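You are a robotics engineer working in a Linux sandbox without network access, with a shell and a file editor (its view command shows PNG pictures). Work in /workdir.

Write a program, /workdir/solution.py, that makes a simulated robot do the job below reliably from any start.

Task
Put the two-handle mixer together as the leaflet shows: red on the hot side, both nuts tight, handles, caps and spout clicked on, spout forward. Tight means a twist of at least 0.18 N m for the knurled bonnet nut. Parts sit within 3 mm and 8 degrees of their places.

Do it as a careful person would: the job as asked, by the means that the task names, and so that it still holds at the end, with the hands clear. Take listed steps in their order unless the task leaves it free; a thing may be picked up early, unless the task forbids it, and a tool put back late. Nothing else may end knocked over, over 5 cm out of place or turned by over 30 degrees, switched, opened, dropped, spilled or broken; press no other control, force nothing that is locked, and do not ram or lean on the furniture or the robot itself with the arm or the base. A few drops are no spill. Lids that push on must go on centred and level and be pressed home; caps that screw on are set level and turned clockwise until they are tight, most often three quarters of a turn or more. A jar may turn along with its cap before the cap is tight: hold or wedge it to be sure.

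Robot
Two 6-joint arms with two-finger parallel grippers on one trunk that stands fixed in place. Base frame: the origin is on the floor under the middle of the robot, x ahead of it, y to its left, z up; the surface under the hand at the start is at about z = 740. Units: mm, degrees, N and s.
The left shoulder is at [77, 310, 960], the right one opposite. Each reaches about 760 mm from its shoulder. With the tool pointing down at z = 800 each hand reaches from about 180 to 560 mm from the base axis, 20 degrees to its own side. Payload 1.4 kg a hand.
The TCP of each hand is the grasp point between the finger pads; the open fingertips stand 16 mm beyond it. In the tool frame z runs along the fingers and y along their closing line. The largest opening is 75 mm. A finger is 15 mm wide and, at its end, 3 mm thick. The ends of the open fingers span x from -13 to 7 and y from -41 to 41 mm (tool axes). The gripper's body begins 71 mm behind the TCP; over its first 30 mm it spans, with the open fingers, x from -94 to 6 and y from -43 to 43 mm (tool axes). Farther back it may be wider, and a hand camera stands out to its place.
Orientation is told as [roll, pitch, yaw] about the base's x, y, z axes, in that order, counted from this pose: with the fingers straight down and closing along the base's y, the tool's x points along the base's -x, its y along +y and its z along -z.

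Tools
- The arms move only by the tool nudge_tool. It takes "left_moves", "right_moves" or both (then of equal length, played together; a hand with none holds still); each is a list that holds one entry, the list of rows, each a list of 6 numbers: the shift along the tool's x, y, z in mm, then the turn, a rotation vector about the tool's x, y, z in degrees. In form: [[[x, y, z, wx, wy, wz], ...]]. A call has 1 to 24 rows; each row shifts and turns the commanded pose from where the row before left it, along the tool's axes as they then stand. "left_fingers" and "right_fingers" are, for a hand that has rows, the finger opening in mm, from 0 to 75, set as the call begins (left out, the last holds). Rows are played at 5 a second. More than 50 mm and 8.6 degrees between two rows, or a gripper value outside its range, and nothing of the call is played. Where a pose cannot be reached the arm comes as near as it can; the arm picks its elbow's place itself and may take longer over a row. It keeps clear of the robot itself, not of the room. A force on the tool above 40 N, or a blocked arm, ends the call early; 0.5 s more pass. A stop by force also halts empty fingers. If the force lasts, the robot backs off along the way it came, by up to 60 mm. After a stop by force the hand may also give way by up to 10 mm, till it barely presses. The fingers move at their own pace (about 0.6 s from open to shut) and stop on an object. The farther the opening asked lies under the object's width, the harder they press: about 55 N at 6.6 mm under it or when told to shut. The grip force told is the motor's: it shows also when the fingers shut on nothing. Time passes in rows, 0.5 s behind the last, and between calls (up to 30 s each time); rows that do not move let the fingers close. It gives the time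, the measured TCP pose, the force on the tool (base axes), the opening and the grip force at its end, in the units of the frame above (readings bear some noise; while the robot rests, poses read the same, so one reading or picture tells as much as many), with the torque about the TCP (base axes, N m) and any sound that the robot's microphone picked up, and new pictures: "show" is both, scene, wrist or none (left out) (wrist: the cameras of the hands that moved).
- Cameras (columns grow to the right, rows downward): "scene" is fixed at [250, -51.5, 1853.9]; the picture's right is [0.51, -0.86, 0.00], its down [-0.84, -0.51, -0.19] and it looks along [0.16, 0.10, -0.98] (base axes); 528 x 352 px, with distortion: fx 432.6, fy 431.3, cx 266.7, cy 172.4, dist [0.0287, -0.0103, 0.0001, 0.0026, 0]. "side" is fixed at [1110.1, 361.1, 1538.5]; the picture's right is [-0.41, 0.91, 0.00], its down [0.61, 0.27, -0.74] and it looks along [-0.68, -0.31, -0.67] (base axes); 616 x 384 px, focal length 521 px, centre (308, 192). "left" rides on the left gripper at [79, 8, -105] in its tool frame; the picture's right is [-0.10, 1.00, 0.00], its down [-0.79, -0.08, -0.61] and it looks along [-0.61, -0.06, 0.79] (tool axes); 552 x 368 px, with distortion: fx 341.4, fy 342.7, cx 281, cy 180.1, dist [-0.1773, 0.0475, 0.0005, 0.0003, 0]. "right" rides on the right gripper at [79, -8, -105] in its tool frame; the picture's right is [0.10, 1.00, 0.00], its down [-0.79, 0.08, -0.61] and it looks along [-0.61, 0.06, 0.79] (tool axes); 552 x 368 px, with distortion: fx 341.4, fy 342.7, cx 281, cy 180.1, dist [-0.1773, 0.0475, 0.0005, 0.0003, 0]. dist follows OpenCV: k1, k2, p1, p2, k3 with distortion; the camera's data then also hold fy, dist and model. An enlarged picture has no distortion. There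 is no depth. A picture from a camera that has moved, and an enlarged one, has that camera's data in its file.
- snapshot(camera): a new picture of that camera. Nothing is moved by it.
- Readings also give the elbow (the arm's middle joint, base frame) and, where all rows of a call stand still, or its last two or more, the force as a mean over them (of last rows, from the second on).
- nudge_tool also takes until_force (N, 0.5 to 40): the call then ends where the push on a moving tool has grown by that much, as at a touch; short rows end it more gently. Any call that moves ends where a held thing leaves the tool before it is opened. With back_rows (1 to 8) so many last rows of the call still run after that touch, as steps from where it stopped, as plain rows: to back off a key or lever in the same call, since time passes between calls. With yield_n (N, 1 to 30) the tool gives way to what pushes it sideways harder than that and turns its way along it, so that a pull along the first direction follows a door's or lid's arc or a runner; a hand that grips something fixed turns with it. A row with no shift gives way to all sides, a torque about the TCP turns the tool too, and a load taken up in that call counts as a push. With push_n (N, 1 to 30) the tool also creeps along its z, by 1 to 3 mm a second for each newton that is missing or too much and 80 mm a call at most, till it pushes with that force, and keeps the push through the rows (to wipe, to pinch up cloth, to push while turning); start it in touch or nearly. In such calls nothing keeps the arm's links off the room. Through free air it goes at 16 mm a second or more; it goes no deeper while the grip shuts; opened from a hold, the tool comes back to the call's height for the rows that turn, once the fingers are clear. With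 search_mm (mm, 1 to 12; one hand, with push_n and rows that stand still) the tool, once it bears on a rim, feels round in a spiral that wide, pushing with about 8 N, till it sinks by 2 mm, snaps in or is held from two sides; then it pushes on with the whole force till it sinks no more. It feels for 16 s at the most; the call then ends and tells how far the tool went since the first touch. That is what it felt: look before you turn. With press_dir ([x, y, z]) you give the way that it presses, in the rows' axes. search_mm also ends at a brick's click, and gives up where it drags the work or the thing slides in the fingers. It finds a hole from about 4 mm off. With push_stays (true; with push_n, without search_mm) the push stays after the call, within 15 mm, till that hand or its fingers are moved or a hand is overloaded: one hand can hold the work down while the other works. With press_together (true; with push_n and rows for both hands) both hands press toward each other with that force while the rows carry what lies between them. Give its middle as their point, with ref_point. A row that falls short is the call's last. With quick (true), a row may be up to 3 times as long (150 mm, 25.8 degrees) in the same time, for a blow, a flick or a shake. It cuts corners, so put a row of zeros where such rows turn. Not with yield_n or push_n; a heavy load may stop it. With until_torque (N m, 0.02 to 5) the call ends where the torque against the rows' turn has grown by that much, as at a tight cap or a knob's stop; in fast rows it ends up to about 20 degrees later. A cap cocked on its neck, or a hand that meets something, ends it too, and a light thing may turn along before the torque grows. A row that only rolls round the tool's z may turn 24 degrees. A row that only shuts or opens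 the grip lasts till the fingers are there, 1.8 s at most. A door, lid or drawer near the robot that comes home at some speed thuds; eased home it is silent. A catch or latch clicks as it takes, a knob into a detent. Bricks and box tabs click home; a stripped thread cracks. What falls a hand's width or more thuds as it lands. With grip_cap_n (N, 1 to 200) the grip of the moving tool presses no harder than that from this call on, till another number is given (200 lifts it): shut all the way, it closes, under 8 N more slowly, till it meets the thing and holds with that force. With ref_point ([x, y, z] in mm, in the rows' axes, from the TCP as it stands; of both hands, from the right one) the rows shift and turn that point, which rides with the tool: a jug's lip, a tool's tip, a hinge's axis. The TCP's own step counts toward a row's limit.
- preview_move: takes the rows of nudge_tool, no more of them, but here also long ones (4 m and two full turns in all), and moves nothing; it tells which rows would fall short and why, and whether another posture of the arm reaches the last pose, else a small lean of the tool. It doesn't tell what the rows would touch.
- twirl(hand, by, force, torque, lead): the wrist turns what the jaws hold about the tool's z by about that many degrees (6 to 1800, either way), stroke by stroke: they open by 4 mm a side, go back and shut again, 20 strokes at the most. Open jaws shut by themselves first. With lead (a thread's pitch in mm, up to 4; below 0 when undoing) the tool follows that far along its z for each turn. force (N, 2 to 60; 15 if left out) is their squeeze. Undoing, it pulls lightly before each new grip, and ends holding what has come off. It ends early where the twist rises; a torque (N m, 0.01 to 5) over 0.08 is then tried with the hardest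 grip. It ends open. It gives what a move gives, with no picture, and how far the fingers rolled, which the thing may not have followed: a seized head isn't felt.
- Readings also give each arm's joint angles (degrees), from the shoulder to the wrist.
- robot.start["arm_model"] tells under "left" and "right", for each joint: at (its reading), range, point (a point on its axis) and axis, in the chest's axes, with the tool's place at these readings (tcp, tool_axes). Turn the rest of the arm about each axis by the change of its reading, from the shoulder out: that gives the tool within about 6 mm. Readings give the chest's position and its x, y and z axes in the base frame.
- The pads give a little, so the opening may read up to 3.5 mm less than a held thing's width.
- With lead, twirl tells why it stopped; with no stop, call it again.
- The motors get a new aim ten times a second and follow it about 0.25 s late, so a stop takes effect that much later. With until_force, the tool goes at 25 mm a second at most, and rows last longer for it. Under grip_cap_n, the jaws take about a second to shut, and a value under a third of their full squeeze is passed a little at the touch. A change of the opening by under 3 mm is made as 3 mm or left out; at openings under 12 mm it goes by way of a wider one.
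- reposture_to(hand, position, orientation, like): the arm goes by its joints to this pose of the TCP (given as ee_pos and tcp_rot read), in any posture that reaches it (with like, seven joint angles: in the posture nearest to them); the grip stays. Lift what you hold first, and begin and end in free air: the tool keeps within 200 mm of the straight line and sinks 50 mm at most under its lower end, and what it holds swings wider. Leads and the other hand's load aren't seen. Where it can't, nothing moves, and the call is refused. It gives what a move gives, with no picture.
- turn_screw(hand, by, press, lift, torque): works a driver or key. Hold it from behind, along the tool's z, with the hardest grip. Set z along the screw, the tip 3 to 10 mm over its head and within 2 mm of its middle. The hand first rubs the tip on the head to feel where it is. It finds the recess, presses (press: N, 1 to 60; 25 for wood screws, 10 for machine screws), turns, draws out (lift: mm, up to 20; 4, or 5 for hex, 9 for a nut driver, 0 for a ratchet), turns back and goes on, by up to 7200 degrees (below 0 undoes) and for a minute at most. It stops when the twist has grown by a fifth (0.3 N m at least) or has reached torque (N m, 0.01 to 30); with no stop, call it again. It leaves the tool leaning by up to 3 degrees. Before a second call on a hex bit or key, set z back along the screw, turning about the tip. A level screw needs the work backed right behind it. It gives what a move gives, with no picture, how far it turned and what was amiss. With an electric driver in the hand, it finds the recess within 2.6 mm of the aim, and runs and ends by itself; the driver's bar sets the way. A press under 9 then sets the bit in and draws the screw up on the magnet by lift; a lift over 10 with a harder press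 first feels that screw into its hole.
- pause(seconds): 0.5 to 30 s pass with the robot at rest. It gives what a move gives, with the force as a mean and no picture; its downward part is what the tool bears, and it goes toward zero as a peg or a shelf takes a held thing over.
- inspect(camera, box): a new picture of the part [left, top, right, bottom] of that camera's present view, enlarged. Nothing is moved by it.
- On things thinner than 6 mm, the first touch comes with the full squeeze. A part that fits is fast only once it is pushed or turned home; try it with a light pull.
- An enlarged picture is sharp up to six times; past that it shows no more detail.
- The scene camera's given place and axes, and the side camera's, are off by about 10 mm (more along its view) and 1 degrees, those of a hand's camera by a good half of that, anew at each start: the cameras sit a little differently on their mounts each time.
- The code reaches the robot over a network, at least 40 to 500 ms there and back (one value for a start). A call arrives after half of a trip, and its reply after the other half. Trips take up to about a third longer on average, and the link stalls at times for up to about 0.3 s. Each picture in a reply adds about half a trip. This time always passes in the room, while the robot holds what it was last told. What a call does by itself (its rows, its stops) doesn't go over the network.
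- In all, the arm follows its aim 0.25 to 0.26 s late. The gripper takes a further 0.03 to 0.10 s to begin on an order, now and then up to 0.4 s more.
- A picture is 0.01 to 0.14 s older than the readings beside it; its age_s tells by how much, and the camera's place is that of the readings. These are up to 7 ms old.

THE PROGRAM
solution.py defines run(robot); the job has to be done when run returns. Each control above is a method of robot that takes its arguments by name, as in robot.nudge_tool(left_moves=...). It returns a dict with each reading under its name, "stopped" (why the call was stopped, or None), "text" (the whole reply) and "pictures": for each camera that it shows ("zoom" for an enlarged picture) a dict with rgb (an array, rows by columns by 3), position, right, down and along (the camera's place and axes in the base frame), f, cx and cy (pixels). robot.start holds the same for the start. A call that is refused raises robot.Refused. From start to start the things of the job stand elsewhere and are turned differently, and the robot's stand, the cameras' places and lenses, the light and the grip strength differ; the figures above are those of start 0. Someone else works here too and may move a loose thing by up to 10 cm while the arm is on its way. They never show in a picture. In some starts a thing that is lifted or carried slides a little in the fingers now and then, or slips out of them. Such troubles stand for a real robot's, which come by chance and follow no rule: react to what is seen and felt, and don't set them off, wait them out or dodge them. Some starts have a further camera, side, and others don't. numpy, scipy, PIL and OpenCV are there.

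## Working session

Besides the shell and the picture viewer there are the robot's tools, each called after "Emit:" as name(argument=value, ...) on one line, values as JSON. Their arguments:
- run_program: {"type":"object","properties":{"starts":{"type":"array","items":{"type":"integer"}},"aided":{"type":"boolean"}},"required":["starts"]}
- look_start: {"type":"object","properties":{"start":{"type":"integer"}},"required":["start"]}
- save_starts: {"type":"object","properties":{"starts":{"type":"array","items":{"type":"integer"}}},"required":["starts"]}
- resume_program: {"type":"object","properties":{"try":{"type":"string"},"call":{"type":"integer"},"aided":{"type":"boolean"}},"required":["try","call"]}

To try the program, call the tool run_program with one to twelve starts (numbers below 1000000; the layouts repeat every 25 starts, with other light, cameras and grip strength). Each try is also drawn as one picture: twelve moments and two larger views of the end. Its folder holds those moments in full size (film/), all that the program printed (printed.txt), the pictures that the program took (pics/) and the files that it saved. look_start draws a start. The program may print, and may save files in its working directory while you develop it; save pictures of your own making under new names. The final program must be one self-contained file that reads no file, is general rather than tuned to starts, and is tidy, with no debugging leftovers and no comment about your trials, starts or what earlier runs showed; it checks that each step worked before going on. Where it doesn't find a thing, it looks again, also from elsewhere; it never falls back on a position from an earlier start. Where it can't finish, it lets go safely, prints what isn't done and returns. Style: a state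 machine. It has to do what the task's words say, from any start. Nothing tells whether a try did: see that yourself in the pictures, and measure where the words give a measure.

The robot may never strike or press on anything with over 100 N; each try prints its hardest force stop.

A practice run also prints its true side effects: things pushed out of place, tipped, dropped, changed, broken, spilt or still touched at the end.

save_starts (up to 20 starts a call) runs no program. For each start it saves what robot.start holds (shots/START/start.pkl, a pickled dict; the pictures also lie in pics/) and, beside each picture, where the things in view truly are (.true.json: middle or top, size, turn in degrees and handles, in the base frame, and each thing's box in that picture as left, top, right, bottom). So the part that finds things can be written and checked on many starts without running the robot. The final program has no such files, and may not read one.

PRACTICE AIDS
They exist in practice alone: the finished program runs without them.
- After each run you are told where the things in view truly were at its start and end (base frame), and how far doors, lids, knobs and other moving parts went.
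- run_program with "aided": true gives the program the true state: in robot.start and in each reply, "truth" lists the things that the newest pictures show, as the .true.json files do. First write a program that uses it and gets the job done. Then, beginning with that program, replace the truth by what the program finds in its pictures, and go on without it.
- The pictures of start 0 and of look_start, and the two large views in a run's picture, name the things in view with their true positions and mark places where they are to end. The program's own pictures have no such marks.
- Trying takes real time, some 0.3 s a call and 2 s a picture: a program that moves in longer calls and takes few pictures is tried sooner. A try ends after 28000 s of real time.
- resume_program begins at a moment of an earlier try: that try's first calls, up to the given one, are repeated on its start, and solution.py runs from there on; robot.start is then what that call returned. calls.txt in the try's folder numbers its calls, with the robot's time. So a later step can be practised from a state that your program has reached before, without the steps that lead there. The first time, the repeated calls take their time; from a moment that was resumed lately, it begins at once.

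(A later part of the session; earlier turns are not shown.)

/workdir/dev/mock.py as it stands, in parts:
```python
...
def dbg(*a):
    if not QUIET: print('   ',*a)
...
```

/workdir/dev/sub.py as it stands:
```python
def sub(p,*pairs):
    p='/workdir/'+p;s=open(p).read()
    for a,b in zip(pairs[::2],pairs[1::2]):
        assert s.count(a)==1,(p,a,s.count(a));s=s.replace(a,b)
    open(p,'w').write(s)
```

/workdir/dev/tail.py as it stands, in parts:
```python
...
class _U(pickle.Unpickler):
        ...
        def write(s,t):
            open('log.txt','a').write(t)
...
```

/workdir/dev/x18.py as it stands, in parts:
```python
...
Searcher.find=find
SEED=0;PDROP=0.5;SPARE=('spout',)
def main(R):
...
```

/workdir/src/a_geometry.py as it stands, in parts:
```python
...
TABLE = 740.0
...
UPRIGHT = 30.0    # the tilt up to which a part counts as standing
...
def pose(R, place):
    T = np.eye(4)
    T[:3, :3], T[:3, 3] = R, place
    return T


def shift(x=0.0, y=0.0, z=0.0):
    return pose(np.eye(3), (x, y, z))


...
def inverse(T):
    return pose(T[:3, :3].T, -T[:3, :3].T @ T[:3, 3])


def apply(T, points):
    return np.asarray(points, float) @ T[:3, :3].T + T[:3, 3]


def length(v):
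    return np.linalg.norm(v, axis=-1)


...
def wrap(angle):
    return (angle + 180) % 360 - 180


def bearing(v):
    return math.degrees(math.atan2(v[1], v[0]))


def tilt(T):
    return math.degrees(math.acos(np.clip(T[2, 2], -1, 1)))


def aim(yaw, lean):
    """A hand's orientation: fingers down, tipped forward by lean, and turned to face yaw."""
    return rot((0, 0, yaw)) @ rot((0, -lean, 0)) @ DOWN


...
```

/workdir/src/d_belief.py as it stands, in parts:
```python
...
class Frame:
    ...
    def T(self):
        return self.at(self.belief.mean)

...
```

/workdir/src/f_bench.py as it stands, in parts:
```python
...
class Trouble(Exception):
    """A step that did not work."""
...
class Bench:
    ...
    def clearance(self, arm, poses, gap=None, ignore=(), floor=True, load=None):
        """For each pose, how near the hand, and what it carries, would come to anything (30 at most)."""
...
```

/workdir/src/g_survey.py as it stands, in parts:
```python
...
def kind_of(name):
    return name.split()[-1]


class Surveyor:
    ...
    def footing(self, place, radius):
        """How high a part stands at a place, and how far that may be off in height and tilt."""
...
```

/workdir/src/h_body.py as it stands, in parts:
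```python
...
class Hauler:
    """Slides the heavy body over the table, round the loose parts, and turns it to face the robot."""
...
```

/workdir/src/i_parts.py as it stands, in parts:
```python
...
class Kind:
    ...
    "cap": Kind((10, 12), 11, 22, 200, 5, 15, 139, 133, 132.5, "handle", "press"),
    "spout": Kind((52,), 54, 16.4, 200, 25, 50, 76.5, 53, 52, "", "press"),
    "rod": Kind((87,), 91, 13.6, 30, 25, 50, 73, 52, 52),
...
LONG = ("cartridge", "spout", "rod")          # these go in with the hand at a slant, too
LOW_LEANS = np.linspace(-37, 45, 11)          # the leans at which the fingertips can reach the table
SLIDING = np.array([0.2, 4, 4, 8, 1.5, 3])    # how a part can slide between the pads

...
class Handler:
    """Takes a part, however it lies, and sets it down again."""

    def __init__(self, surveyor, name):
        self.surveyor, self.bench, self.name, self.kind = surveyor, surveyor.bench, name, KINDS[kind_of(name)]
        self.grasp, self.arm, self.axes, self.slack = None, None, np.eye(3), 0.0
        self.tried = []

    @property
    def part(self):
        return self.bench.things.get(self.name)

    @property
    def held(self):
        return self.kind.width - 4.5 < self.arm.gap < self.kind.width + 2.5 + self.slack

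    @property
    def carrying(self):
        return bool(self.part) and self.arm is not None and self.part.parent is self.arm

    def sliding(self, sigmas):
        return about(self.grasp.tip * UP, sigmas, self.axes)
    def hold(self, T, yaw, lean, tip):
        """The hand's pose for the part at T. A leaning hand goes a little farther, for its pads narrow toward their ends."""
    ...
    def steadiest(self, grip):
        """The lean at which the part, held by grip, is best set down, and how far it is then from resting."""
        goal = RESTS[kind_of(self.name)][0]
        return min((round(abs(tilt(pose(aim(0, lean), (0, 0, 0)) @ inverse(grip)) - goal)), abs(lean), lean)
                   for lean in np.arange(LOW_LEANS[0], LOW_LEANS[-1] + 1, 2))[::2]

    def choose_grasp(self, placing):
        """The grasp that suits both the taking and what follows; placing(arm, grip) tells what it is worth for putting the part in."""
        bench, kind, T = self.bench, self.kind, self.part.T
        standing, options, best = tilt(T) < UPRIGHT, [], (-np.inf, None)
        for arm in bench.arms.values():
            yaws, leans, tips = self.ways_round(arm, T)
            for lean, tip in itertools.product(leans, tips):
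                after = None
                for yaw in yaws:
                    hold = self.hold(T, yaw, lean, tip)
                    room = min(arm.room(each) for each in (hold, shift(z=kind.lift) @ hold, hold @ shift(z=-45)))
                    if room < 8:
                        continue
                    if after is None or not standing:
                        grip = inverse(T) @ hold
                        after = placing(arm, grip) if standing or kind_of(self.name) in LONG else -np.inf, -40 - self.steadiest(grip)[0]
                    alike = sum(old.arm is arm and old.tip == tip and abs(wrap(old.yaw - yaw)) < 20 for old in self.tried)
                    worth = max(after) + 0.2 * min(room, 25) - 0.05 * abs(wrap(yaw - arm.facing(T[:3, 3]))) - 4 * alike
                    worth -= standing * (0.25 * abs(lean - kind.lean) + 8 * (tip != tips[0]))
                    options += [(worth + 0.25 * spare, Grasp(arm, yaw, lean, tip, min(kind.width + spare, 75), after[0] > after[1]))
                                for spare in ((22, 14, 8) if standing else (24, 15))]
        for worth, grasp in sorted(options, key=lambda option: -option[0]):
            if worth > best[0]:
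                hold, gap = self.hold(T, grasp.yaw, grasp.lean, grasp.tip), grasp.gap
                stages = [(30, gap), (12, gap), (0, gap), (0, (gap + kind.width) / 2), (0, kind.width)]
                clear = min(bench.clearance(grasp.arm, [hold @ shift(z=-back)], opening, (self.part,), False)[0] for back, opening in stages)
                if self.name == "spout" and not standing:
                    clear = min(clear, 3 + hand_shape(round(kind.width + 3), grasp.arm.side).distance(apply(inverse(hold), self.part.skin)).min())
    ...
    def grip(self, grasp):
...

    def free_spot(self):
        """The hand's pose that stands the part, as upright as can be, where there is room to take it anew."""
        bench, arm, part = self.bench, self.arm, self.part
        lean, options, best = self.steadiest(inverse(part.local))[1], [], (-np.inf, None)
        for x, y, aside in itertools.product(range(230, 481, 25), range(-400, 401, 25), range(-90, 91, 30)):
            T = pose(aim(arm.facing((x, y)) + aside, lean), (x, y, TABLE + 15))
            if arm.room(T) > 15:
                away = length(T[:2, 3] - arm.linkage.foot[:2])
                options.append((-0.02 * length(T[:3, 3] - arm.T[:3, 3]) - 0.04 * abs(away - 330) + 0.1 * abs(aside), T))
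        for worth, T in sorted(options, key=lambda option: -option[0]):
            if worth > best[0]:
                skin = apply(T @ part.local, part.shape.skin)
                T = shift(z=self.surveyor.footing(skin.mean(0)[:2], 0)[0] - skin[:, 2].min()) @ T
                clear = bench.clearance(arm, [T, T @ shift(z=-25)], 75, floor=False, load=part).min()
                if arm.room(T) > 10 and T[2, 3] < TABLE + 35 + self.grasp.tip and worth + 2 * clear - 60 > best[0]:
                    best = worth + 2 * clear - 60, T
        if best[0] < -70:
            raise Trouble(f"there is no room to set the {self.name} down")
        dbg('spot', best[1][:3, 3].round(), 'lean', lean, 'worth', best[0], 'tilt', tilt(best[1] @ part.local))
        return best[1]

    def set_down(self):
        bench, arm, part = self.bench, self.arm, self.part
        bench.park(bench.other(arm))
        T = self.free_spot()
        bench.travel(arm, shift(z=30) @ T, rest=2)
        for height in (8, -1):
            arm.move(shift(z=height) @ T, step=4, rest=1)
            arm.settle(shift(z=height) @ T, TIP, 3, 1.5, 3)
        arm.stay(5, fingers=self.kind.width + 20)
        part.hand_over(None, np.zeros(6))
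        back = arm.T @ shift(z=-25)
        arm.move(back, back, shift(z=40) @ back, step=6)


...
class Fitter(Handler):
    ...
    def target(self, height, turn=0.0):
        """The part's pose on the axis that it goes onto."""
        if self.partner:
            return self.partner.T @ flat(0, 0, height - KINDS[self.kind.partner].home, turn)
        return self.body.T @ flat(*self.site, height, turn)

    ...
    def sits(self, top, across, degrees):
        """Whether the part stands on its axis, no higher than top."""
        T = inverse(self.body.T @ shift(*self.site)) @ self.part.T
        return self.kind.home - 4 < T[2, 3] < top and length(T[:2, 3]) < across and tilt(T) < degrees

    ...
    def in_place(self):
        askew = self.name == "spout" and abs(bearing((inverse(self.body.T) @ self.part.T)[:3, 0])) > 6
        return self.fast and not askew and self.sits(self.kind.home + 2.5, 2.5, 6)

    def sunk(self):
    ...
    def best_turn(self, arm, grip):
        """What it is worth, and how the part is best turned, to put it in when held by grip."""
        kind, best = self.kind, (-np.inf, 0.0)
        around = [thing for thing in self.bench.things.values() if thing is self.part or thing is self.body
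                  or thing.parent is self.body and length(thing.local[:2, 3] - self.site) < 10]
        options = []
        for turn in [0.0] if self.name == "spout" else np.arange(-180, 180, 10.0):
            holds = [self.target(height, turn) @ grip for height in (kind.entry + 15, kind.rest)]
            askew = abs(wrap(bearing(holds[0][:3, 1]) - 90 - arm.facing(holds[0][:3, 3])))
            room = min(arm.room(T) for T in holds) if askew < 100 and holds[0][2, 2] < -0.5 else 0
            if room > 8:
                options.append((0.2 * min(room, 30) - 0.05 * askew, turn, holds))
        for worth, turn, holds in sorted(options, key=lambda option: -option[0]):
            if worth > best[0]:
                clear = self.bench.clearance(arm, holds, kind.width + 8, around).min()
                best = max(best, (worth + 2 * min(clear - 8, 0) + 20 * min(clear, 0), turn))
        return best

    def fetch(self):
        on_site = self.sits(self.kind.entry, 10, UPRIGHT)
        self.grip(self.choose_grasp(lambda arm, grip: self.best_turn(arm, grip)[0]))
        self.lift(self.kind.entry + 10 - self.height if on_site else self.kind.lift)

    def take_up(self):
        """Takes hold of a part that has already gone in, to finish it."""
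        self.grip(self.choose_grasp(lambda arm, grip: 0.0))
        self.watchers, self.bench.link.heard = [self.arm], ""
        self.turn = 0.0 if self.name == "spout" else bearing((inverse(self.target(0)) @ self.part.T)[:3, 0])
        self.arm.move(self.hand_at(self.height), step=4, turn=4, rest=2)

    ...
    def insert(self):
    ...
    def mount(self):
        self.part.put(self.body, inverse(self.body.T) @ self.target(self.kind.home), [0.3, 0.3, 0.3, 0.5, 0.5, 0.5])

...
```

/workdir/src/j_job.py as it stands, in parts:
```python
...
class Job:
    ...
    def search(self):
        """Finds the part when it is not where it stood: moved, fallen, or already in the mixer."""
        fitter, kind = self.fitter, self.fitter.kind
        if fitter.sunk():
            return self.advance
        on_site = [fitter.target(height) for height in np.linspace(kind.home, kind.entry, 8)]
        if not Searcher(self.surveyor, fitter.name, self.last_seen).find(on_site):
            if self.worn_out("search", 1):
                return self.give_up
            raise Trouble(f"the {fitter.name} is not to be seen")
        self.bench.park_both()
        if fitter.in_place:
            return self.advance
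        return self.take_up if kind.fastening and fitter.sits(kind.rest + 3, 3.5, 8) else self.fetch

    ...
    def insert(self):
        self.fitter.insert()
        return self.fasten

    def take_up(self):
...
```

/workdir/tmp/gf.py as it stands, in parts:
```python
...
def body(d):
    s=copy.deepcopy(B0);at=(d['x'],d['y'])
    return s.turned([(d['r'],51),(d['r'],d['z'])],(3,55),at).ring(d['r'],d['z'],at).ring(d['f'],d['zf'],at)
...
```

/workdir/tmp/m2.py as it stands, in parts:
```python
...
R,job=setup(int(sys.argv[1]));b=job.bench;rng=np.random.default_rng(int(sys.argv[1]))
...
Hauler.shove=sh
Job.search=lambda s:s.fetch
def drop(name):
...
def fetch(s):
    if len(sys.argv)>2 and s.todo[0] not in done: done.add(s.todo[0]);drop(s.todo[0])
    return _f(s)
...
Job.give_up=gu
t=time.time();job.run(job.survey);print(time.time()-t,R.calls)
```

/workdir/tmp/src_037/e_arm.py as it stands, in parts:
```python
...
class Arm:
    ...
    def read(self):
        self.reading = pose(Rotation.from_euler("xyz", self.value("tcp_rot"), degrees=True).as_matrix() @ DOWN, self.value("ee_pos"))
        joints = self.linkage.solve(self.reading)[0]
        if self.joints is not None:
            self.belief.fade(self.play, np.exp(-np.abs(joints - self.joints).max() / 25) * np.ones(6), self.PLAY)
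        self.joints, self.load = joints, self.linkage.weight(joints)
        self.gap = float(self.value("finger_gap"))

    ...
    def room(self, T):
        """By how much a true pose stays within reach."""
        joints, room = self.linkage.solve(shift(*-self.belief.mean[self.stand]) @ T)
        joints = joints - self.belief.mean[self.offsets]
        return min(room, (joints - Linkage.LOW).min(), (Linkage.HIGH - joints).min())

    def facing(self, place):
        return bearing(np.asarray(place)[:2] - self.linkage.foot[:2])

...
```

```bash
cd /workdir && python3 - <<'E'
exec(open('/workdir/dev/sub.py').read())
sub('src/i_parts.py','''                clear = bench.clearance(arm, [T, T @ shift(z=-25)], 75, floor=False, load=part).min()
                if arm.room(T) > 10 and T[2, 3] < TABLE + 35 + self.grasp.tip and worth + 2 * clear - 60 > best[0]:
                    best = worth + 2 * clear - 60, T
        if best[0] < -70:
''','''                poses, lying = [T, T @ shift(z=-25)], T @ part.local
                if tilt(lying) > 60:
                    poses.append(self.hold(lying, bearing(lying[:3, 2]) + 180, LOW_LEANS[-1], self.kind.waist))
                clear = min(bench.clearance(arm, poses, 75, floor=False).min(), bench.clearance(arm, [T], floor=False, load=part)[0])
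                worth += 2 * (clear - 30) - 30 * (arm.room(poses[-1]) < 10)
                if worth > best[0] and clear > 5 and arm.room(T) > 10 and lying[2, 3] < TABLE + 32:
                    best = worth, T
        if best[1] is None:
''',
'''    "spout": Kind((52,), 54,''','''    "spout": Kind((52,), 60,''',
'''        askew = self.name == "spout" and abs(bearing((inverse(self.body.T) @ self.part.T)[:3, 0])) > 6
        return self.fast and not askew and self.sits(self.kind.home + 2.5, 2.5, 6)
''','''        return self.fast and not self.askew and self.sits(self.kind.home + 2.5, 2.5, 6)
''',
'''    @property
    def in_place(self):''','''    @property
    def askew(self):
        return self.name == "spout" and abs(bearing((inverse(self.body.T) @ self.part.T)[:3, 0])) > 6

    @property
    def in_place(self):''',
'''        for turn in [0.0] if self.name == "spout" else np.arange(-180, 180, 10.0):''','''        for turn in (0, -50, 50) if self.name == "spout" else range(-180, 180, 10):''',
'''0.2 * min(room, 30) - 0.05 * askew, turn, holds))''','''0.2 * min(room, 30) - 0.05 * askew - 20 * (self.name == "spout" and turn != 0), turn, holds))''',
'''@ self.target(self.kind.home), [0.3''','''@ self.target(self.kind.home, self.turn), [0.3''')
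s=open('src/i_parts.py').read()
s=s.replace('askew = abs(wrap(bearing(holds','twisted = abs(wrap(bearing(holds').replace('if askew < 100','if twisted < 100').replace('0.05 * askew','0.05 * twisted')
open('src/i_parts.py','w').write(s)
sub('src/j_job.py','''        self.fitter.insert()
        return self.fasten
''','''        self.fitter.insert()
        return self.check if self.fitter.askew else self.fasten
''','fitter.target(height) for','fitter.target(height, fitter.turn) for')
sub('tmp/m2.py','Job.search=lambda s:s.fetch','Job.search=lambda s:s.take_up if s.fitter.part.parent else s.fetch',"if len(sys.argv)>2 and s.todo[0] not in done:","if len(sys.argv)>2 and s.todo[0] not in done and kind_of(s.todo[0]) in sys.argv[2]:")
E
(python3 tmp/m2.py 24 spout,rod > tmp/o1.txt 2>&1 &  python3 tmp/m2.py 2 spout,rod > tmp/o2.txt 2>&1 ; wait; python3 tmp/m2.py 7 spout,rod > tmp/o3.txt 2>&1 &  python3 tmp/m2.py 11 spout,rod > tmp/o4.txt 2>&1 ; wait); for i in 1 2 3 4; do grep -A40 -e "DROP spout" tmp/o$i.txt | cut -c1-150; grep -B99 "DROP spout" tmp/o$i.txt | grep -i -e trouble -e error; done
```

```text
DROP spout [ 473. -288.] tilt 90 az 31
  grip spout right 31 29 60 40.4 False tilt 90
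  set down [500. -45.] tilt 90
  grip spout right 121 37 60 40.4 True tilt 90
Trouble: the spout is not seen to be in its place.
  grip spout right 46 25 52 38.4 True tilt 0
DROP rod [505.  70.] tilt 88 az 148
  grip rod left 328 37 91 37.6 True tilt 88
The mixer is put together.
68.04401636123657 786
DROP spout [ 512. -279.] tilt 90 az 152
  grip spout right 332 37 60 40.4 False tilt 90
  set down [ 313. -212.] tilt 90
  grip spout left -104 37 60 40.4 False tilt 90
  set down [501.  98.] tilt 90
  grip spout right 65 37 60 40.4 False tilt 90
  set down [474. -42.] tilt 90
  grip spout right 92 29 60 40.4 False tilt 90
  set down [ 309. -375.] tilt 90
  grip spout right -106 12 60 40.4 False tilt 90
  set down [ 311. -395.] tilt 91
  grip spout right 70 -4 60 40.4 False tilt 90
  set down [ 300. -398.] tilt 91
  grip spout right 276 29 60 40.4 False tilt 90
  set down [ 298. -380.] tilt 90
  grip spout right 38 29 60 40.4 False tilt 90
  set down [ 298. -380.] tilt 90
  grip spout right 38 29 60 40.4 False tilt 90
  set down [ 298. -380.] tilt 90
GIVE UP spout
DROP rod [309. 171.] tilt 88 az 141
  grip rod left 321 20 91 37.6 False tilt 88
  set down [340. 221.] tilt 87
  grip rod left 110 -37 91 37.6 True tilt 88
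The mixer is put together.
168.4987087249756 864
DROP spout [416. -69.] tilt 90 az 46
  grip spout right 46 29 60 40.4 False tilt 90
  set down [500. -71.] tilt 90
  grip spout left -62 29 60 40.4 False tilt 90
  set down [475.  70.] tilt 90
  grip spout right 90 37 60 40.4 False tilt 90
  set down [439.  44.] tilt 90
  grip spout left -49 29 60 40.4 False tilt 90
  set down [475.  70.] tilt 90
  grip spout left -90 37 60 40.4 False tilt 90
  set down [475.  68.] tilt 90
  grip spout right 90 29 60 40.4 False tilt 90
  set down [473.  61.] tilt 90
  grip spout right -78 -37 60 40.4 True tilt 90
DROP rod [501.  83.] tilt 88 az 53
  grip rod right 53 37 91 37.6 False tilt 88
  set down [471. -58.] tilt 88
  grip rod right 118 37 91 37.6 True tilt 88
The mixer is put together.
187.49602842330933 870
```

```bash
cd /workdir && python3 - <<'E'
exec(open('/workdir/dev/sub.py').read())
sub('src/i_parts.py','(0, -50, 50) if','(0, -44, 44, -51, 51, -58, 58) if',
'''                    worth -= standing * (0.25 * abs(lean - kind.lean) + 8 * (tip != tips[0]))
''','''                    worth -= 0.25 * abs(lean - kind.lean) + 8 * (tip != tips[0]) if standing else 0.15 * abs(lean)
''','30 * (arm.room(poses[-1]) < 10)','60 * (arm.room(poses[-1] @ shift(z=-45)) < 10)')
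E
(python3 tmp/m2.py 7 spout > tmp/o1.txt 2>&1 &  python3 tmp/m2.py 2 spout > tmp/o2.txt 2>&1 ; wait; ); for i in 1 2 ; do grep -A40 -e "DROP spout" tmp/o$i.txt | cut -c1-150; done; cat tmp/o4.txt | tail -5; sed -i "s/SPARE=('spout',)/SPARE=()/" dev/x18.py; dev/b.sh dev/x18.py
```

```text
DROP spout [ 512. -279.] tilt 90 az 152
  grip spout right 332 4 60 40.4 False tilt 90
  set down [ 316. -336.] tilt 89
  grip spout right 50 4 60 40.4 False tilt 90
  set down [ 316. -336.] tilt 89
  grip spout right 50 4 60 40.4 False tilt 90
  set down [ 316. -336.] tilt 89
  grip spout right -130 -4 60 40.4 False tilt 90
  set down [ 312. -392.] tilt 89
  grip spout right 70 4 60 40.4 False tilt 90
  set down [ 316. -336.] tilt 89
  grip spout right 50 4 60 40.4 False tilt 90
  set down [ 316. -336.] tilt 89
  grip spout right -130 -4 60 40.4 False tilt 90
  set down [ 312. -392.] tilt 89
  grip spout right -110 4 60 40.4 False tilt 90
  set down [ 311. -393.] tilt 91
  grip spout right 70 4 60 40.4 False tilt 90
  set down [ 316. -336.] tilt 89
GIVE UP spout
  grip rod left -7 25 87 35.6 True tilt 0
The mixer is put together.
128.1129915714264 842
  grip rod right 53 37 91 37.6 False tilt 88
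  set down [471. -58.] tilt 88
  grip rod right 118 37 91 37.6 True tilt 88
The mixer is put together.
187.49602842330933 870
```

```bash
cd /workdir && python3 - <<'E'
exec(open('/workdir/dev/sub.py').read())
sub('src/i_parts.py','-40 - self.steadiest','-65 - self.steadiest')
E
(python3 tmp/m2.py 7 spout > tmp/o1.txt 2>&1 &  python3 tmp/m2.py 2 spout > tmp/o2.txt 2>&1 ; wait; ); for i in 1 2 ; do tail -12 tmp/o$i.txt | cut -c1-150; done;  dev/b.sh dev/x18.py
```

```text
Traceback (most recent call last):
  File "/workdir/tmp/m2.py", line 2, in <module>
    R,job=setup(int(sys.argv[1]));b=job.bench;rng=np.random.default_rng(int(sys.argv[1]))
          ~~~~~^^^^^^^^^^^^^^^^^^
  File "<string>", line 37, in setup
  File "<string>", line 2022, in survey
  File "<string>", line 1282, in survey
Trouble: the body is not to be seen
  grip spout right 50 4 60 40.4 False tilt 90
  set down [ 316. -336.] tilt 89
  grip spout right -130 -4 60 40.4 False tilt 90
  set down [ 312. -392.] tilt 89
  grip spout right -110 4 60 40.4 False tilt 90
  set down [ 311. -393.] tilt 91
  grip spout right 70 4 60 40.4 False tilt 90
  set down [ 316. -336.] tilt 89
GIVE UP spout
  grip rod left -7 25 87 35.6 True tilt 0
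The mixer is put together.
137.99863076210022 842
```

```bash
cd /workdir && python3 - <<'E'
s=open('tmp/m2.py').read()
s=s.replace("t=time.time();job.run","""_cg=Handler.choose_grasp
def cg(s,placing):
    T=s.part.T
    if s.name=='spout':
        print('body',Hauler(b).place,'az',bearing(T[:3,2]),'xup',T[2,0])
        for arm in b.arms.values():
            for lean in (45,36.8):
                h=s.hold(T,bearing(T[:3,2])+180,lean,60);print('   ',arm.name,lean,[round(arm.room(e)) for e in (h,shift(z=50)@h,h@shift(z=-45))],s.best_turn(arm,inverse(T)@h),b.clearance(arm,[h],40,(s.part,),False))
    return _cg(s,placing)
Handler.choose_grasp=cg
t=time.time();job.run""")
open('tmp/m4.py','w').write(s)
E
timeout 130 python3 tmp/m4.py 2 spout | grep -A22 "DROP spout" | cut -c1-160
```

```text
DROP spout [ 512. -279.] tilt 90 az 152
body [296.92   6.24 -95.94] az 152.20248237727432 xup -0.9999999999993633
    left 45 [-72, -75, -47] (np.float64(-34.05105390350981), -44) [17.84]
    left 36.8 [-101, -106, -81] (np.float64(-68.23533497477885), -44) [29.44]
    right 45 [51, 52, 45] (np.float64(-77.51191214475077), 58) [21.73]
    right 36.8 [58, 61, 54] (-inf, 0.0) [30.]
  grip spout right 332 4 60 40.4 False tilt 90
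  set down [ 316. -336.] tilt 89
body [296.92   6.24 -95.94] az -130.49351241772032 xup -0.9999999996412221
    left 45 [-251, -254, -272] (np.float64(-34.04851382457625), -44) [-6.51]
    left 36.8 [-231, -235, -249] (np.float64(-68.20344906520319), -44) [2.19]
    right 45 [29, 32, 32] (np.float64(-77.45474559232997), 58) [30.]
    right 36.8 [31, 34, 33] (-inf, 0.0) [30.]
  grip spout right 50 4 60 40.4 False tilt 90
  set down [ 316. -336.] tilt 89
body [296.92   6.24 -95.94] az -130.49367749290855 xup -0.9999999994808347
    left 45 [-251, -254, -272] (np.float64(-34.04800106091821), -44) [-6.5]
    left 36.8 [-231, -235, -249] (np.float64(-68.19701227412743), -44) [2.2]
    right 45 [29, 32, 32] (np.float64(-77.44320494754227), 58) [30.]
    right 36.8 [31, 34, 33] (-inf, 0.0) [30.]
  grip spout right 50 4 60 40.4 False tilt 90
  set down [ 316. -336.] tilt 89
body [296.92   6.24 -95.94] az -130.49364699254338 xup -0.999999999171724
```

```bash
cd /workdir && python3 - <<'E'
exec(open('/workdir/dev/sub.py').read())
s=open('src/i_parts.py').read()
a=s.index('    def free_spot');b=s.index('    def set_down')
s=s[:a]+'''    def slanting(self, T):
        """The hand's pose that takes a lying part from as near its top as the table allows."""
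        return self.hold(T, bearing(T[:3, 2]) + 180, LOW_LEANS[-1], self.kind.waist)

    def free_spot(self):
        """The hand's pose that stands the part, as upright as can be, where there is room to take it anew."""
        bench, arm, part = self.bench, self.arm, self.part
        lean, options, best = self.steadiest(inverse(part.local))[1], [], (-np.inf, None)
        T = pose(aim(0, lean), (0, 0, 0)) @ part.local
        lies = tilt(T) > 60
        takers = [each for each in bench.arms.values() if lies and self.placing(each, inverse(T) @ self.slanting(T)) > DETOUR + 20]
        for x, y, aside in itertools.product(range(230, 481, 25), range(-400, 401, 25), range(-90, 91, 30)):
            T = pose(aim(arm.facing((x, y)) + aside, lean), (x, y, TABLE + 15))
            if arm.room(T) > 15:
                away = length(T[:2, 3] - arm.linkage.foot[:2])
                options.append((-0.02 * length(T[:3, 3] - arm.T[:3, 3]) - 0.04 * abs(away - 330) + 0.1 * abs(aside), T))
        for worth, T in sorted(options, key=lambda option: -option[0]):
            skin = apply(T @ part.local, part.shape.skin)
            ground = self.surveyor.footing(skin.mean(0)[:2], 0)[0]
            T = shift(z=ground - skin[:, 2].min()) @ T
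            poses = [T, T @ shift(z=-25)] + [self.slanting(T @ part.local)] * lies
            worth -= 60 * (lies and all(each.room(poses[-1] @ shift(z=-40)) < 15 for each in takers or bench.arms.values()))
            if worth > best[0] and ground < TABLE + 10 and arm.room(T) > 10:
                clear = min(bench.clearance(arm, poses, 75, floor=False).min(), bench.clearance(arm, [T], floor=False, load=part)[0])
                if clear > 5 and worth + 2 * (clear - 30) > best[0]:
                    best = worth + 2 * (clear - 30), T
        if best[1] is None:
            raise Trouble(f"there is no room to set the {self.name} down")
        dbg('spot', best[1][:3, 3].round(), 'lean', lean, 'worth', best[0], 'tilt', tilt(best[1] @ part.local))
        return best[1]

'''+s[b:]
open('src/i_parts.py','w').write(s)
sub('src/i_parts.py','''    def choose_grasp(self, placing):
        """The grasp that suits both the taking and what follows; placing(arm, grip) tells what it is worth for putting the part in."""''',
'''    def placing(self, arm, grip):
        """What a grip is worth for what the part is taken for."""
        raise NotImplementedError

    def choose_grasp(self):
        """The grasp that suits both the taking and what follows: putting the part in, or first setting it down."""''',
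'''placing(arm, grip) if standing or kind_of(self.name) in LONG else -np.inf, -65 - self.steadiest(grip)[0]''','''self.placing(arm, grip), DETOUR - self.steadiest(grip)[0]''',
'''        self.grip(self.choose_grasp(lambda arm, grip: self.best_turn(arm, grip)[0]))''','''        self.grip(self.choose_grasp())''',
'''        self.grip(self.choose_grasp(lambda arm, grip: 0.0))''','''        self.grip(self.choose_grasp())''',
'''    def fetch(self):''','''    def placing(self, arm, grip):
        upright_grasp = grip[2, 2] < 0 and tilt(self.part.T) < UPRIGHT and not self.carrying
        return self.best_turn(arm, grip)[0] if upright_grasp or kind_of(self.name) in LONG else -np.inf

    def fetch(self):''',
'''SLIDING =''','''DETOUR = -65                                  # what a grasp is worth if the part must be set down and taken anew
SLIDING =''')
sub('src/i_parts.py','''        upright_grasp = grip[2, 2] < 0 and tilt(self.part.T) < UPRIGHT and not self.carrying
        return self.best_turn(arm, grip)[0] if upright_grasp or kind_of(self.name) in LONG else -np.inf
''','''        return self.best_turn(arm, grip)[0] if tilt(self.part.T) < UPRIGHT or kind_of(self.name) in LONG else -np.inf
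''')
E
(python3 tmp/m2.py 24 spout,nut,rod > tmp/o1.txt 2>&1 &  python3 tmp/m2.py 2 spout,bell > tmp/o2.txt 2>&1 ; wait; ); for i in 1 2 ; do grep -e DROP -e "set down" -e False -e "tilt [89]" -e Trouble -e Error -e GIVE -e mixer tmp/o$i.txt | cut -c1-150; done;  dev/b.sh dev/x18.py
```

```text
DROP hot nut [409. 222.] tilt 180 az -61
  grip hot nut right 71 45 10 56.4 False tilt 180
  set down [ 254. -334.] tilt 98
  grip hot nut right -97 -29 10 47.4 False tilt 90
  set down [ 282. -357.] tilt 16
DROP cold nut [487. -88.] tilt 180 az 23
  grip cold nut left -42 45 10 56.4 False tilt 180
  set down [304. 391.] tilt 98
  grip cold nut left 82 45 10 56.4 False tilt 90
  set down [282. 395.] tilt 8
DROP spout [ 268. -317.] tilt 90 az -21
  grip spout right -21 -37 60 40.4 True tilt 90
Trouble: the right hand finds no clear way.
DROP rod [274. 289.] tilt 88 az -102
  grip rod left 78 29 91 37.6 True tilt 88
Trouble: the left hand finds no clear way.
The mixer is put together.
DROP hot bell [472.  89.] tilt 95 az 94
  grip hot bell left 274 29 28 69 False tilt 95
  set down [453.  22.] tilt 29
DROP cold bell [ 370. -263.] tilt 180 az -24
  grip cold bell right -38 45 28 69 False tilt 180
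  set down [ 305. -322.] tilt 98
  grip cold bell right 84 -37 28 69 False tilt 95
  set down [ 359. -371.] tilt 13
DROP spout [ 500. -211.] tilt 90 az -81
  grip spout right 99 45 60 40.4 True tilt 90
Trouble: the spout is not seen to be in its place.
The mixer is put together.
```

Emit:
run_program(starts=[24,2,5,15], aided=true)

```text
start 24: the program ran to its end; ended at 976 s after 571 calls; force stops 0; side effects: none; picture: runs/039_start24/film.png
truly, at the start (base frame, mm): faucet body middle [518.0, 21.0, 783.0], turned -94.0 degrees; rubber seat middle [416.0, 182.0, 749.0], turned 2.0 degrees; hot cartridge middle [600.0, 280.0, 775.0], turned -90.0 degrees; cover bell middle [525.0, 340.0, 768.0], turned -90.0 degrees; rubber seat middle [445.0, -330.0, 749.0], turned -90.0 degrees; cold cartridge middle [600.0, -265.0, 775.0], turned -90.0 degrees; cover bell middle [525.0, -210.0, 768.0], turned -90.0 degrees; drain lift rod middle [600.0, 210.0, 794.0], turned -90.0 degrees; knurled bonnet nut middle [425.0, 288.0, 752.0], turned -30.0 degrees; red banded handle middle [506.0, 227.0, 759.0], turned 172.0 degrees; hot index cap middle [304.0, 295.0, 748.0], turned 63.0 degrees; knurled bonnet nut middle [403.0, -139.0, 748.0], turned 28.0 degrees; blue banded handle middle [525.0, -290.0, 759.0], turned -90.0 degrees; cold index cap middle [381.0, -280.0, 748.0], turned 41.0 degrees; faucet spout middle [564.0, -335.0, 801.0], turned -90.0 degrees; faucet tray middle [525.0, 280.0, 754.0], turned -90.0 degrees
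truly, at the end (base frame, mm): faucet body middle [304.0, 0.0, 783.0], turned -94.0 degrees; rubber seat middle [380.0, 129.0, 748.0], turned -161.0 degrees; hot cartridge middle [604.0, 283.0, 775.0], turned -90.0 degrees; cover bell middle [528.0, 342.0, 768.0], turned -90.0 degrees; rubber seat middle [445.0, -330.0, 749.0], turned -90.0 degrees; cold cartridge middle [600.0, -265.0, 775.0], turned -90.0 degrees; cover bell middle [525.0, -210.0, 768.0], turned -90.0 degrees; drain lift rod middle [604.0, 213.0, 794.0], turned -90.0 degrees; knurled bonnet nut middle [429.0, 291.0, 752.0], turned -30.0 degrees; red banded handle middle [509.0, 229.0, 759.0], turned 173.0 degrees; hot index cap middle [304.0, 295.0, 748.0], turned 63.0 degrees; knurled bonnet nut middle [403.0, -139.0, 748.0], turned 28.0 degrees; blue banded handle middle [525.0, -290.0, 759.0], turned -90.0 degrees; cold index cap middle [381.0, -280.0, 748.0], turned 41.0 degrees; faucet spout middle [564.0, -335.0, 801.0], turned -90.0 degrees; faucet tray middle [529.0, 283.0, 754.0], turned -90.0 degrees
Trouble: the fingers did not close cleanly on the hot seat.
Trouble: the fingers did not close cleanly on the hot seat.
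Trouble: the fingers did not close cleanly on the hot seat.
Trouble: the fingers did not close cleanly on the hot seat.
Trouble: the fingers did not close cleanly on the hot seat.
Trouble: the fingers did not close cleanly on the hot seat.
Trouble: the fingers did not close cleanly on the hot seat.
Trouble: dropped hot seat.
Trouble: the hot seat is not where it was.
Trouble: the fingers do not get round the hot seat.
Not done: hot seat, cold seat, hot cartridge, cold cartridge, hot nut, cold nut, hot bell, cold bell, hot handle, cold handle, hot cap, cold cap, spout, rod.
calls 571 real 1819 s cpu 297

start 2: the program ran to its end; ended at 1606 s after 1097 calls; force stops 0; side effects: none; picture: runs/039_start2/film.png
truly, at the start (base frame, mm): faucet body middle [515.0, 19.0, 783.0], turned -96.0 degrees; rubber seat middle [395.0, 251.0, 745.0], turned 8.0 degrees; hot cartridge middle [600.0, 280.0, 775.0], turned -90.0 degrees; cover bell middle [525.0, 340.0, 768.0], turned -90.0 degrees; rubber seat middle [445.0, -330.0, 749.0], turned -90.0 degrees; cold cartridge middle [600.0, -265.0, 775.0], turned -90.0 degrees; cover bell middle [525.0, -210.0, 768.0], turned -90.0 degrees; drain lift rod middle [600.0, 210.0, 794.0], turned -90.0 degrees; knurled bonnet nut middle [381.0, 190.0, 748.0], turned 0.0 degrees; red banded handle middle [496.0, 196.0, 759.0], turned -94.0 degrees; hot index cap middle [405.0, 411.0, 748.0], turned -12.0 degrees; knurled bonnet nut middle [382.0, -175.0, 748.0], turned -101.0 degrees; blue banded handle middle [525.0, -290.0, 759.0], turned -90.0 degrees; cold index cap middle [473.0, -150.0, 749.0], turned 100.0 degrees; faucet spout middle [564.0, -335.0, 801.0], turned -90.0 degrees; faucet tray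 middle [525.0, 280.0, 754.0], turned -90.0 degrees
truly, at the end (base frame, mm): faucet body middle [310.0, 0.0, 783.0], turned -102.0 degrees; rubber seat middle [326.0, 74.0, 797.0], turned 111.0 degrees; hot cartridge middle [326.0, 74.0, 833.0], turned -112.0 degrees; cover bell middle [650.0, 42.0, 763.0], turned 153.0 degrees; cold cartridge middle [294.0, -74.0, 833.0], turned -48.0 degrees; cover bell middle [525.0, -210.0, 768.0], turned -90.0 degrees; drain lift rod middle [600.0, 210.0, 794.0], turned -90.0 degrees; knurled bonnet nut middle [326.0, 74.0, 827.0], turned -52.0 degrees; red banded handle middle [498.0, 197.0, 759.0], turned -89.0 degrees; hot index cap middle [405.0, 411.0, 748.0], turned -12.0 degrees; knurled bonnet nut middle [294.0, -74.0, 827.0], turned -31.0 degrees; blue banded handle middle [525.0, -290.0, 759.0], turned -90.0 degrees; cold index cap middle [473.0, -150.0, 749.0], turned 100.0 degrees; faucet spout middle [564.0, -335.0, 801.0], turned -90.0 degrees; faucet tray middle [525.0, 280.0, 754.0], turned -90.0 degrees; faucet fittings tray middle [525.0, -270.0, 754.0], turned -90.0 degrees
Trouble: dropped hot seat.
Trouble: dropped hot cartridge.
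Trouble: dropped hot nut.
Trouble: dropped cold nut.
Trouble: dropped hot bell.
Trouble: the hot bell is out of reach.
Trouble: the hot bell is out of reach.
Trouble: the hot bell is out of reach.
Trouble: the hot bell is out of reach.
Trouble: the hot bell is out of reach.
Trouble: the hot bell is out of reach.
Trouble: the hot bell is out of reach.
Trouble: the hot bell is out of reach.
Trouble: the hot bell is out of reach.
Not done: hot bell, cold bell, hot handle, cold handle, hot cap, cold cap, spout, rod.
calls 1097 real 3382 s cpu 403

start 5: the program ran to its end; ended at 4214 s after 2203 calls; force stops 0; side effects: none; picture: runs/039_start5/film.png
truly, at the start (base frame, mm): faucet body middle [521.0, -7.0, 783.0], turned -95.0 degrees; rubber seat middle [442.0, 161.0, 745.0], turned 7.0 degrees; hot cartridge middle [600.0, 280.0, 775.0], turned -90.0 degrees; cover bell middle [525.0, 340.0, 768.0], turned -90.0 degrees; rubber seat middle [445.0, -330.0, 749.0], turned -90.0 degrees; cold cartridge middle [600.0, -265.0, 775.0], turned -90.0 degrees; cover bell middle [525.0, -210.0, 768.0], turned -90.0 degrees; drain lift rod middle [600.0, 210.0, 794.0], turned -90.0 degrees; knurled bonnet nut middle [450.0, 280.0, 752.0], turned -90.0 degrees; red banded handle middle [508.0, 186.0, 759.0], turned 44.0 degrees; hot index cap middle [343.0, 310.0, 748.0], turned -31.0 degrees; knurled bonnet nut middle [427.0, -252.0, 752.0], turned -9.0 degrees; blue banded handle middle [525.0, -290.0, 759.0], turned -90.0 degrees; cold index cap middle [384.0, -129.0, 748.0], turned 22.0 degrees; faucet spout middle [564.0, -335.0, 801.0], turned -90.0 degrees; faucet tray middle [525.0, 280.0, 754.0], turned -90.0 degrees
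truly, at the end (base frame, mm): faucet body middle [292.0, 10.0, 783.0], turned -93.0 degrees; hot cartridge middle [295.0, 87.0, 833.0], turned -130.0 degrees; cover bell middle [294.0, 87.0, 816.0], turned -140.0 degrees; cold cartridge middle [288.0, -66.0, 833.0], turned -38.0 degrees; cover bell middle [288.0, -66.0, 816.0], turned -6.0 degrees; drain lift rod middle [600.0, 210.0, 794.0], turned -90.0 degrees; knurled bonnet nut middle [295.0, 86.0, 827.0], turned -139.0 degrees; red banded handle middle [629.0, -31.0, 761.0], turned 6.0 degrees; hot index cap middle [343.0, 310.0, 748.0], turned -31.0 degrees; knurled bonnet nut middle [288.0, -66.0, 827.0], turned 7.0 degrees; blue banded handle middle [525.0, -290.0, 759.0], turned -90.0 degrees; cold index cap middle [436.0, -89.0, 748.0], turned 32.0 degrees; faucet spout middle [564.0, -335.0, 801.0], turned -90.0 degrees; faucet tray middle [525.0, 280.0, 754.0], turned -90.0 degrees; faucet fittings tray middle [525.0, -270.0, 754.0], turned -90.0 degrees
Trouble: the hot seat does not go in.
Trouble: dropped hot seat.
Trouble: the fingers do not get round the hot seat.
Trouble: dropped cold nut.
Trouble: the cold nut does not go in.
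Trouble: the cold nut does not go in.
Trouble: the cold nut is not where it was.
Trouble: dropped cold bell.
Trouble: dropped hot handle.
Trouble: the hot handle is not to be seen.
Not done: hot handle, cold handle, hot cap, cold cap, spout, rod.
calls 2203 real 8181 s cpu 961

start 15: the program ran to its end; ended at 2801 s after 1818 calls; force stops 0; side effects: fc handle hot was dropped, not set down; fc bell cold was dropped, not set down; fc handle cold was dropped, not set down; picture: runs/039_start15/film.png
truly, at the start (base frame, mm): faucet body middle [561.0, 20.0, 783.0], turned -90.0 degrees; rubber seat middle [378.0, 168.0, 745.0], turned -157.0 degrees; hot cartridge middle [600.0, 280.0, 775.0], turned -90.0 degrees; cover bell middle [525.0, 340.0, 768.0], turned -90.0 degrees; rubber seat middle [445.0, -330.0, 749.0], turned -90.0 degrees; cold cartridge middle [600.0, -265.0, 775.0], turned -90.0 degrees; cover bell middle [525.0, -210.0, 768.0], turned -90.0 degrees; drain lift rod middle [600.0, 210.0, 794.0], turned -90.0 degrees; knurled bonnet nut middle [444.0, 261.0, 752.0], turned -10.0 degrees; red banded handle middle [512.0, 222.0, 759.0], turned 114.0 degrees; hot index cap middle [304.0, 412.0, 748.0], turned -157.0 degrees; knurled bonnet nut middle [424.0, -257.0, 752.0], turned -13.0 degrees; blue banded handle middle [525.0, -290.0, 759.0], turned -90.0 degrees; cold index cap middle [296.0, -166.0, 748.0], turned 82.0 degrees; faucet spout middle [564.0, -335.0, 801.0], turned -90.0 degrees; faucet fittings tray middle [525.0, -270.0, 754.0], turned -90.0 degrees
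truly, at the end (base frame, mm): faucet body middle [303.0, 4.0, 783.0], turned -91.0 degrees; rubber seat middle [304.0, 80.0, 797.0], turned -175.0 degrees; hot cartridge middle [304.0, 80.0, 833.0], turned -128.0 degrees; cover bell middle [304.0, 81.0, 816.0], turned -139.0 degrees; rubber seat middle [302.0, -71.0, 797.0], turned -72.0 degrees; cold cartridge middle [302.0, -72.0, 833.0], turned -49.0 degrees; cover bell middle [303.0, -72.0, 816.0], turned -72.0 degrees; drain lift rod middle [600.0, 210.0, 794.0], turned -90.0 degrees; knurled bonnet nut middle [304.0, 80.0, 827.0], turned -68.0 degrees; red banded handle middle [304.0, 80.0, 864.0], turned 121.0 degrees; hot index cap middle [304.0, 80.0, 881.0], turned 137.0 degrees; knurled bonnet nut middle [302.0, -72.0, 827.0], turned 13.0 degrees; blue banded handle middle [302.0, -72.0, 864.0], turned -58.0 degrees; cold index cap middle [313.0, -142.0, 750.0], turned 125.0 degrees; faucet spout middle [563.0, -335.0, 801.0], turned -90.0 degrees; faucet tray middle [525.0, 280.0, 754.0], turned -90.0 degrees
Trouble: dropped cold seat.
Trouble: dropped cold cartridge.
Trouble: dropped hot nut.
Trouble: dropped cold nut.
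Trouble: dropped cold bell.
Trouble: dropped hot handle.
Trouble: dropped cold handle.
Trouble: dropped cold cap.
Trouble: the fingers did not close cleanly on the cold cap.
Trouble: the left hand finds no clear way.
Trouble: the left hand finds no clear way.
Trouble: the left hand finds no clear way.
Trouble: the fingers did not close cleanly on the cold cap.
Trouble: the fingers did not close cleanly on the cold cap.
Trouble: the fingers did not close cleanly on the cold cap.
Trouble: the left hand finds no clear way.
Trouble: the left hand finds no clear way.
Not done: cold cap, spout, rod.
calls 1818 real 5537 s cpu 614
```

```bash
cd /workdir; grep -h -e DROP -e FOUND -e examine -e Trouble -e " spot " -e shut runs/039_start24/log.txt | sed 's/np.float64//g' | cut -c1-200 | head -60; grep -h option runs/039_start24/log.txt | head -30
```

```text
183    shut 0.0 0.6
Trouble: the fingers did not close cleanly on the hot seat.
210    examine [(0, (0.58)), (1, (0.58)), (92, (0.28)), (89, (0.33)), (89, (0.26)), (95, (0.19)), (98, (0.11)), (94, (0.07))] [418. 183. 740.]
211 FOUND hot seat [418. 183. 746.] tilt 2 az 82 TRUE [([419.0, 179.0, 749.0], 0), ([445.0, -330.0, 749.0], 0)]
220    shut 19.2 5.1
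Trouble: the fingers did not close cleanly on the hot seat.
246    examine [(0, (0.6)), (2, (0.6)), (88, (0.24)), (92, (0.16)), (98, (0.08)), (91, (0.19)), (88, (0.15)), (92, (0.08))] [417. 185. 744.]
247 FOUND hot seat [417. 185. 747.] tilt 3 az -37 TRUE [([419.0, 181.0, 749.0], 0), ([445.0, -330.0, 749.0], 0)]
256    shut 22.1 11.0
Trouble: the fingers did not close cleanly on the hot seat.
282    examine [(0, (0.6)), (2, (0.6)), (89, (0.24)), (92, (0.15)), (91, (0.19)), (94, (0.08)), (88, (0.15)), (84, (0.14))] [418. 185. 744.]
283 FOUND hot seat [418. 185. 747.] tilt 1 az 3 TRUE [([420.0, 181.0, 749.0], 0), ([445.0, -330.0, 749.0], 0)]
292    shut 18.8 9.7
Trouble: the fingers did not close cleanly on the hot seat.
318    examine [(0, (0.58)), (1, (0.58)), (92, (0.15)), (91, (0.26)), (96, (0.18)), (87, (0.1)), (90, (0.18)), (91, (0.11))] [417. 188. 744.]
319 FOUND hot seat [417. 188. 748.] tilt 1 az 25 TRUE [([419.0, 183.0, 749.0], 0), ([445.0, -330.0, 749.0], 0)]
328    shut 18.6 7.5
Trouble: the fingers did not close cleanly on the hot seat.
354    examine [(0, (0.58)), (1, (0.57)), (92, (0.16)), (92, (0.28)), (92, (0.1)), (85, (0.12)), (88, (0.2)), (86, (0.08))] [417. 188. 744.]
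355 FOUND hot seat [417. 188. 748.] tilt 1 az 43 TRUE [([419.0, 184.0, 749.0], 0), ([445.0, -330.0, 749.0], 0)]
366    shut 18.6 8.6
Trouble: the fingers did not close cleanly on the hot seat.
392    examine [(0, (0.61)), (1, (0.61)), (90, (0.11)), (97, (0.1)), (91, (0.11)), (92, (0.11)), (85, (0.12)), (94, (0.16))] [418. 188. 744.]
393 FOUND hot seat [419. 188. 748.] tilt 1 az -14 TRUE [([420.0, 184.0, 749.0], 0), ([445.0, -330.0, 749.0], 0)]
402    shut 18.4 12.5
Trouble: the fingers did not close cleanly on the hot seat.
428    examine [(0, (0.6)), (1, (0.6)), (82, (0.12)), (92, (0.15)), (96, (0.11)), (89, (0.13)), (88, (0.09)), (89, (0.15))] [418. 188. 744.]
429 FOUND hot seat [419. 188. 748.] tilt 1 az 14 TRUE [([420.0, 184.0, 749.0], 0), ([445.0, -330.0, 749.0], 0)]
438    shut 14.8 11.9
442 DROP hot seat at [407. 173. 859.] 7/17
Trouble: dropped hot seat.
468    examine [(0, (0.25))] [379. 131. 740.]
475    examine [(92, (0.11)), (88, (0.23)), (93, (0.08)), (94, (0.07)), (91, (0.0)), (0, (0.0)), (93, (0.0)), (1, (0.07))] [411. 270. 748.]
483    examine [(92, (0.12)), (88, (0.17)), (97, (0.0)), (104, (0.15)), (93, (0.0)), (88, (0.0)), (90, (0.16)), (2, (0.0))] [413. 321. 748.]
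490    examine [(88, (0.33)), (92, (0.26)), (98, (0.11)), (84, (0.08)), (88, (0.12)), (89, (0.28)), (2, (0.0))] [414. 191. 748.]
497    examine [(0, (0.11)), (0, (0.1)), (0, (0.13)), (0, (0.09)), (0, (0.08)), (0, (0.14)), (0, (0.1)), (0, (0.11))] [308.  80. 816.]
506    examine [(94, (0.32)), (82, (0.29)), (88, (0.26)), (89, (0.34)), (93, (0.11)), (1, (0.21)), (87, (0.34))] [256. -54. 788.]
513    examine [(99, (0.31)), (100, (0.3)), (100, (0.15)), (82, (0.44)), (93, (0.15)), (96, (0.13)), (90, (0.07)), (5, (0.22))] [321.  22. 797.]
520    examine [(99, (0.4)), (84, (0.17)), (100, (0.42)), (88, (0.16)), (104, (0.08)), (91, (0.11)), (92, (0.1)), (3, (0.0))] [343.  57. 801.]
527    examine [(99, (0.32)), (100, (0.16)), (100, (0.07)), (82, (0.44)), (93, (0.13)), (96, (0.14)), (90, (0.07)), (5, (0.0))] [321.  22. 797.]
528 FOUND hot seat [328.  21. 793.] tilt 97 az -5 TRUE [([380.0, 129.0, 748.0], 90), ([445.0, -330.0, 749.0], 0)]
Trouble: the hot seat is not where it was.
556    examine [(0, (0.26)), (91, (0.57)), (87, (0.55)), (1, (0.25)), (89, (0.12)), (92, (0.23)), (94, (0.16)), (94, (0.18))] [380. 128. 748.]
557 FOUND hot seat [378. 133. 747.] tilt 91 az 109 TRUE [([380.0, 129.0, 748.0], 90), ([445.0, -330.0, 749.0], 0)]
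Trouble: the fingers do not get round the hot seat.
176       option -61 left -18 5 5 38.2 True -1.1
176       option -58 left -18 10 5 38.2 True -1.0
176       option -56 left 12 5 5 38.2 True -0.9
176       option -20 left -63 5 5 38.2 True -0.0
176       option -20 left -63 10 5 38.2 True 0.1
176       option -19 left -63 15 5 38.2 True 0.4
176       option -18 left -33 5 7.5 38.2 True 0.8
176       option -17 left -48 5 7.5 38.2 True 1.0
176       option -16 left -63 5 7.5 38.2 True 1.2
176       option -15 left -78 5 7.5 38.2 True 1.4
176       option -14 left -63 15 7.5 38.2 True 1.6
176       option -14 left -63 20 7.5 38.2 True 1.7
213       option -74 left -18 5 5 38.2 True -1.4
213       option -45 left -33 5 5 38.2 True -0.7
213       option -26 left -3 5 5 38.2 True -0.2
249       option -64 left -33 5 5 38.2 True -1.1
249       option -64 left -48 5 5 38.2 True -1.1
249       option -22 left -63 5 5 38.2 True -0.1
285       option -52 left -33 5 5 38.2 True -0.9
285       option -52 left -33 10 5 38.2 True -0.8
285       option -52 left -33 15 5 38.2 True -0.8
285       option -52 left -33 20 5 38.2 True -0.7
285       option -21 left -3 5 5 38.2 True 0.2
321       option -41 left -32 5 5 38.2 True -0.6
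321       option -40 left -32 10 5 38.2 True -0.5
321       option -40 left -107 5 5 38.2 True -0.4
321       option -33 left -107 10 5 38.2 True -0.2
321       option -31 left -2 5 5 38.2 True -0.1
321       option -25 left 13 5 7.5 38.2 True 0.2
321       option -17 left -92 5 7.5 38.2 True 1.2
```

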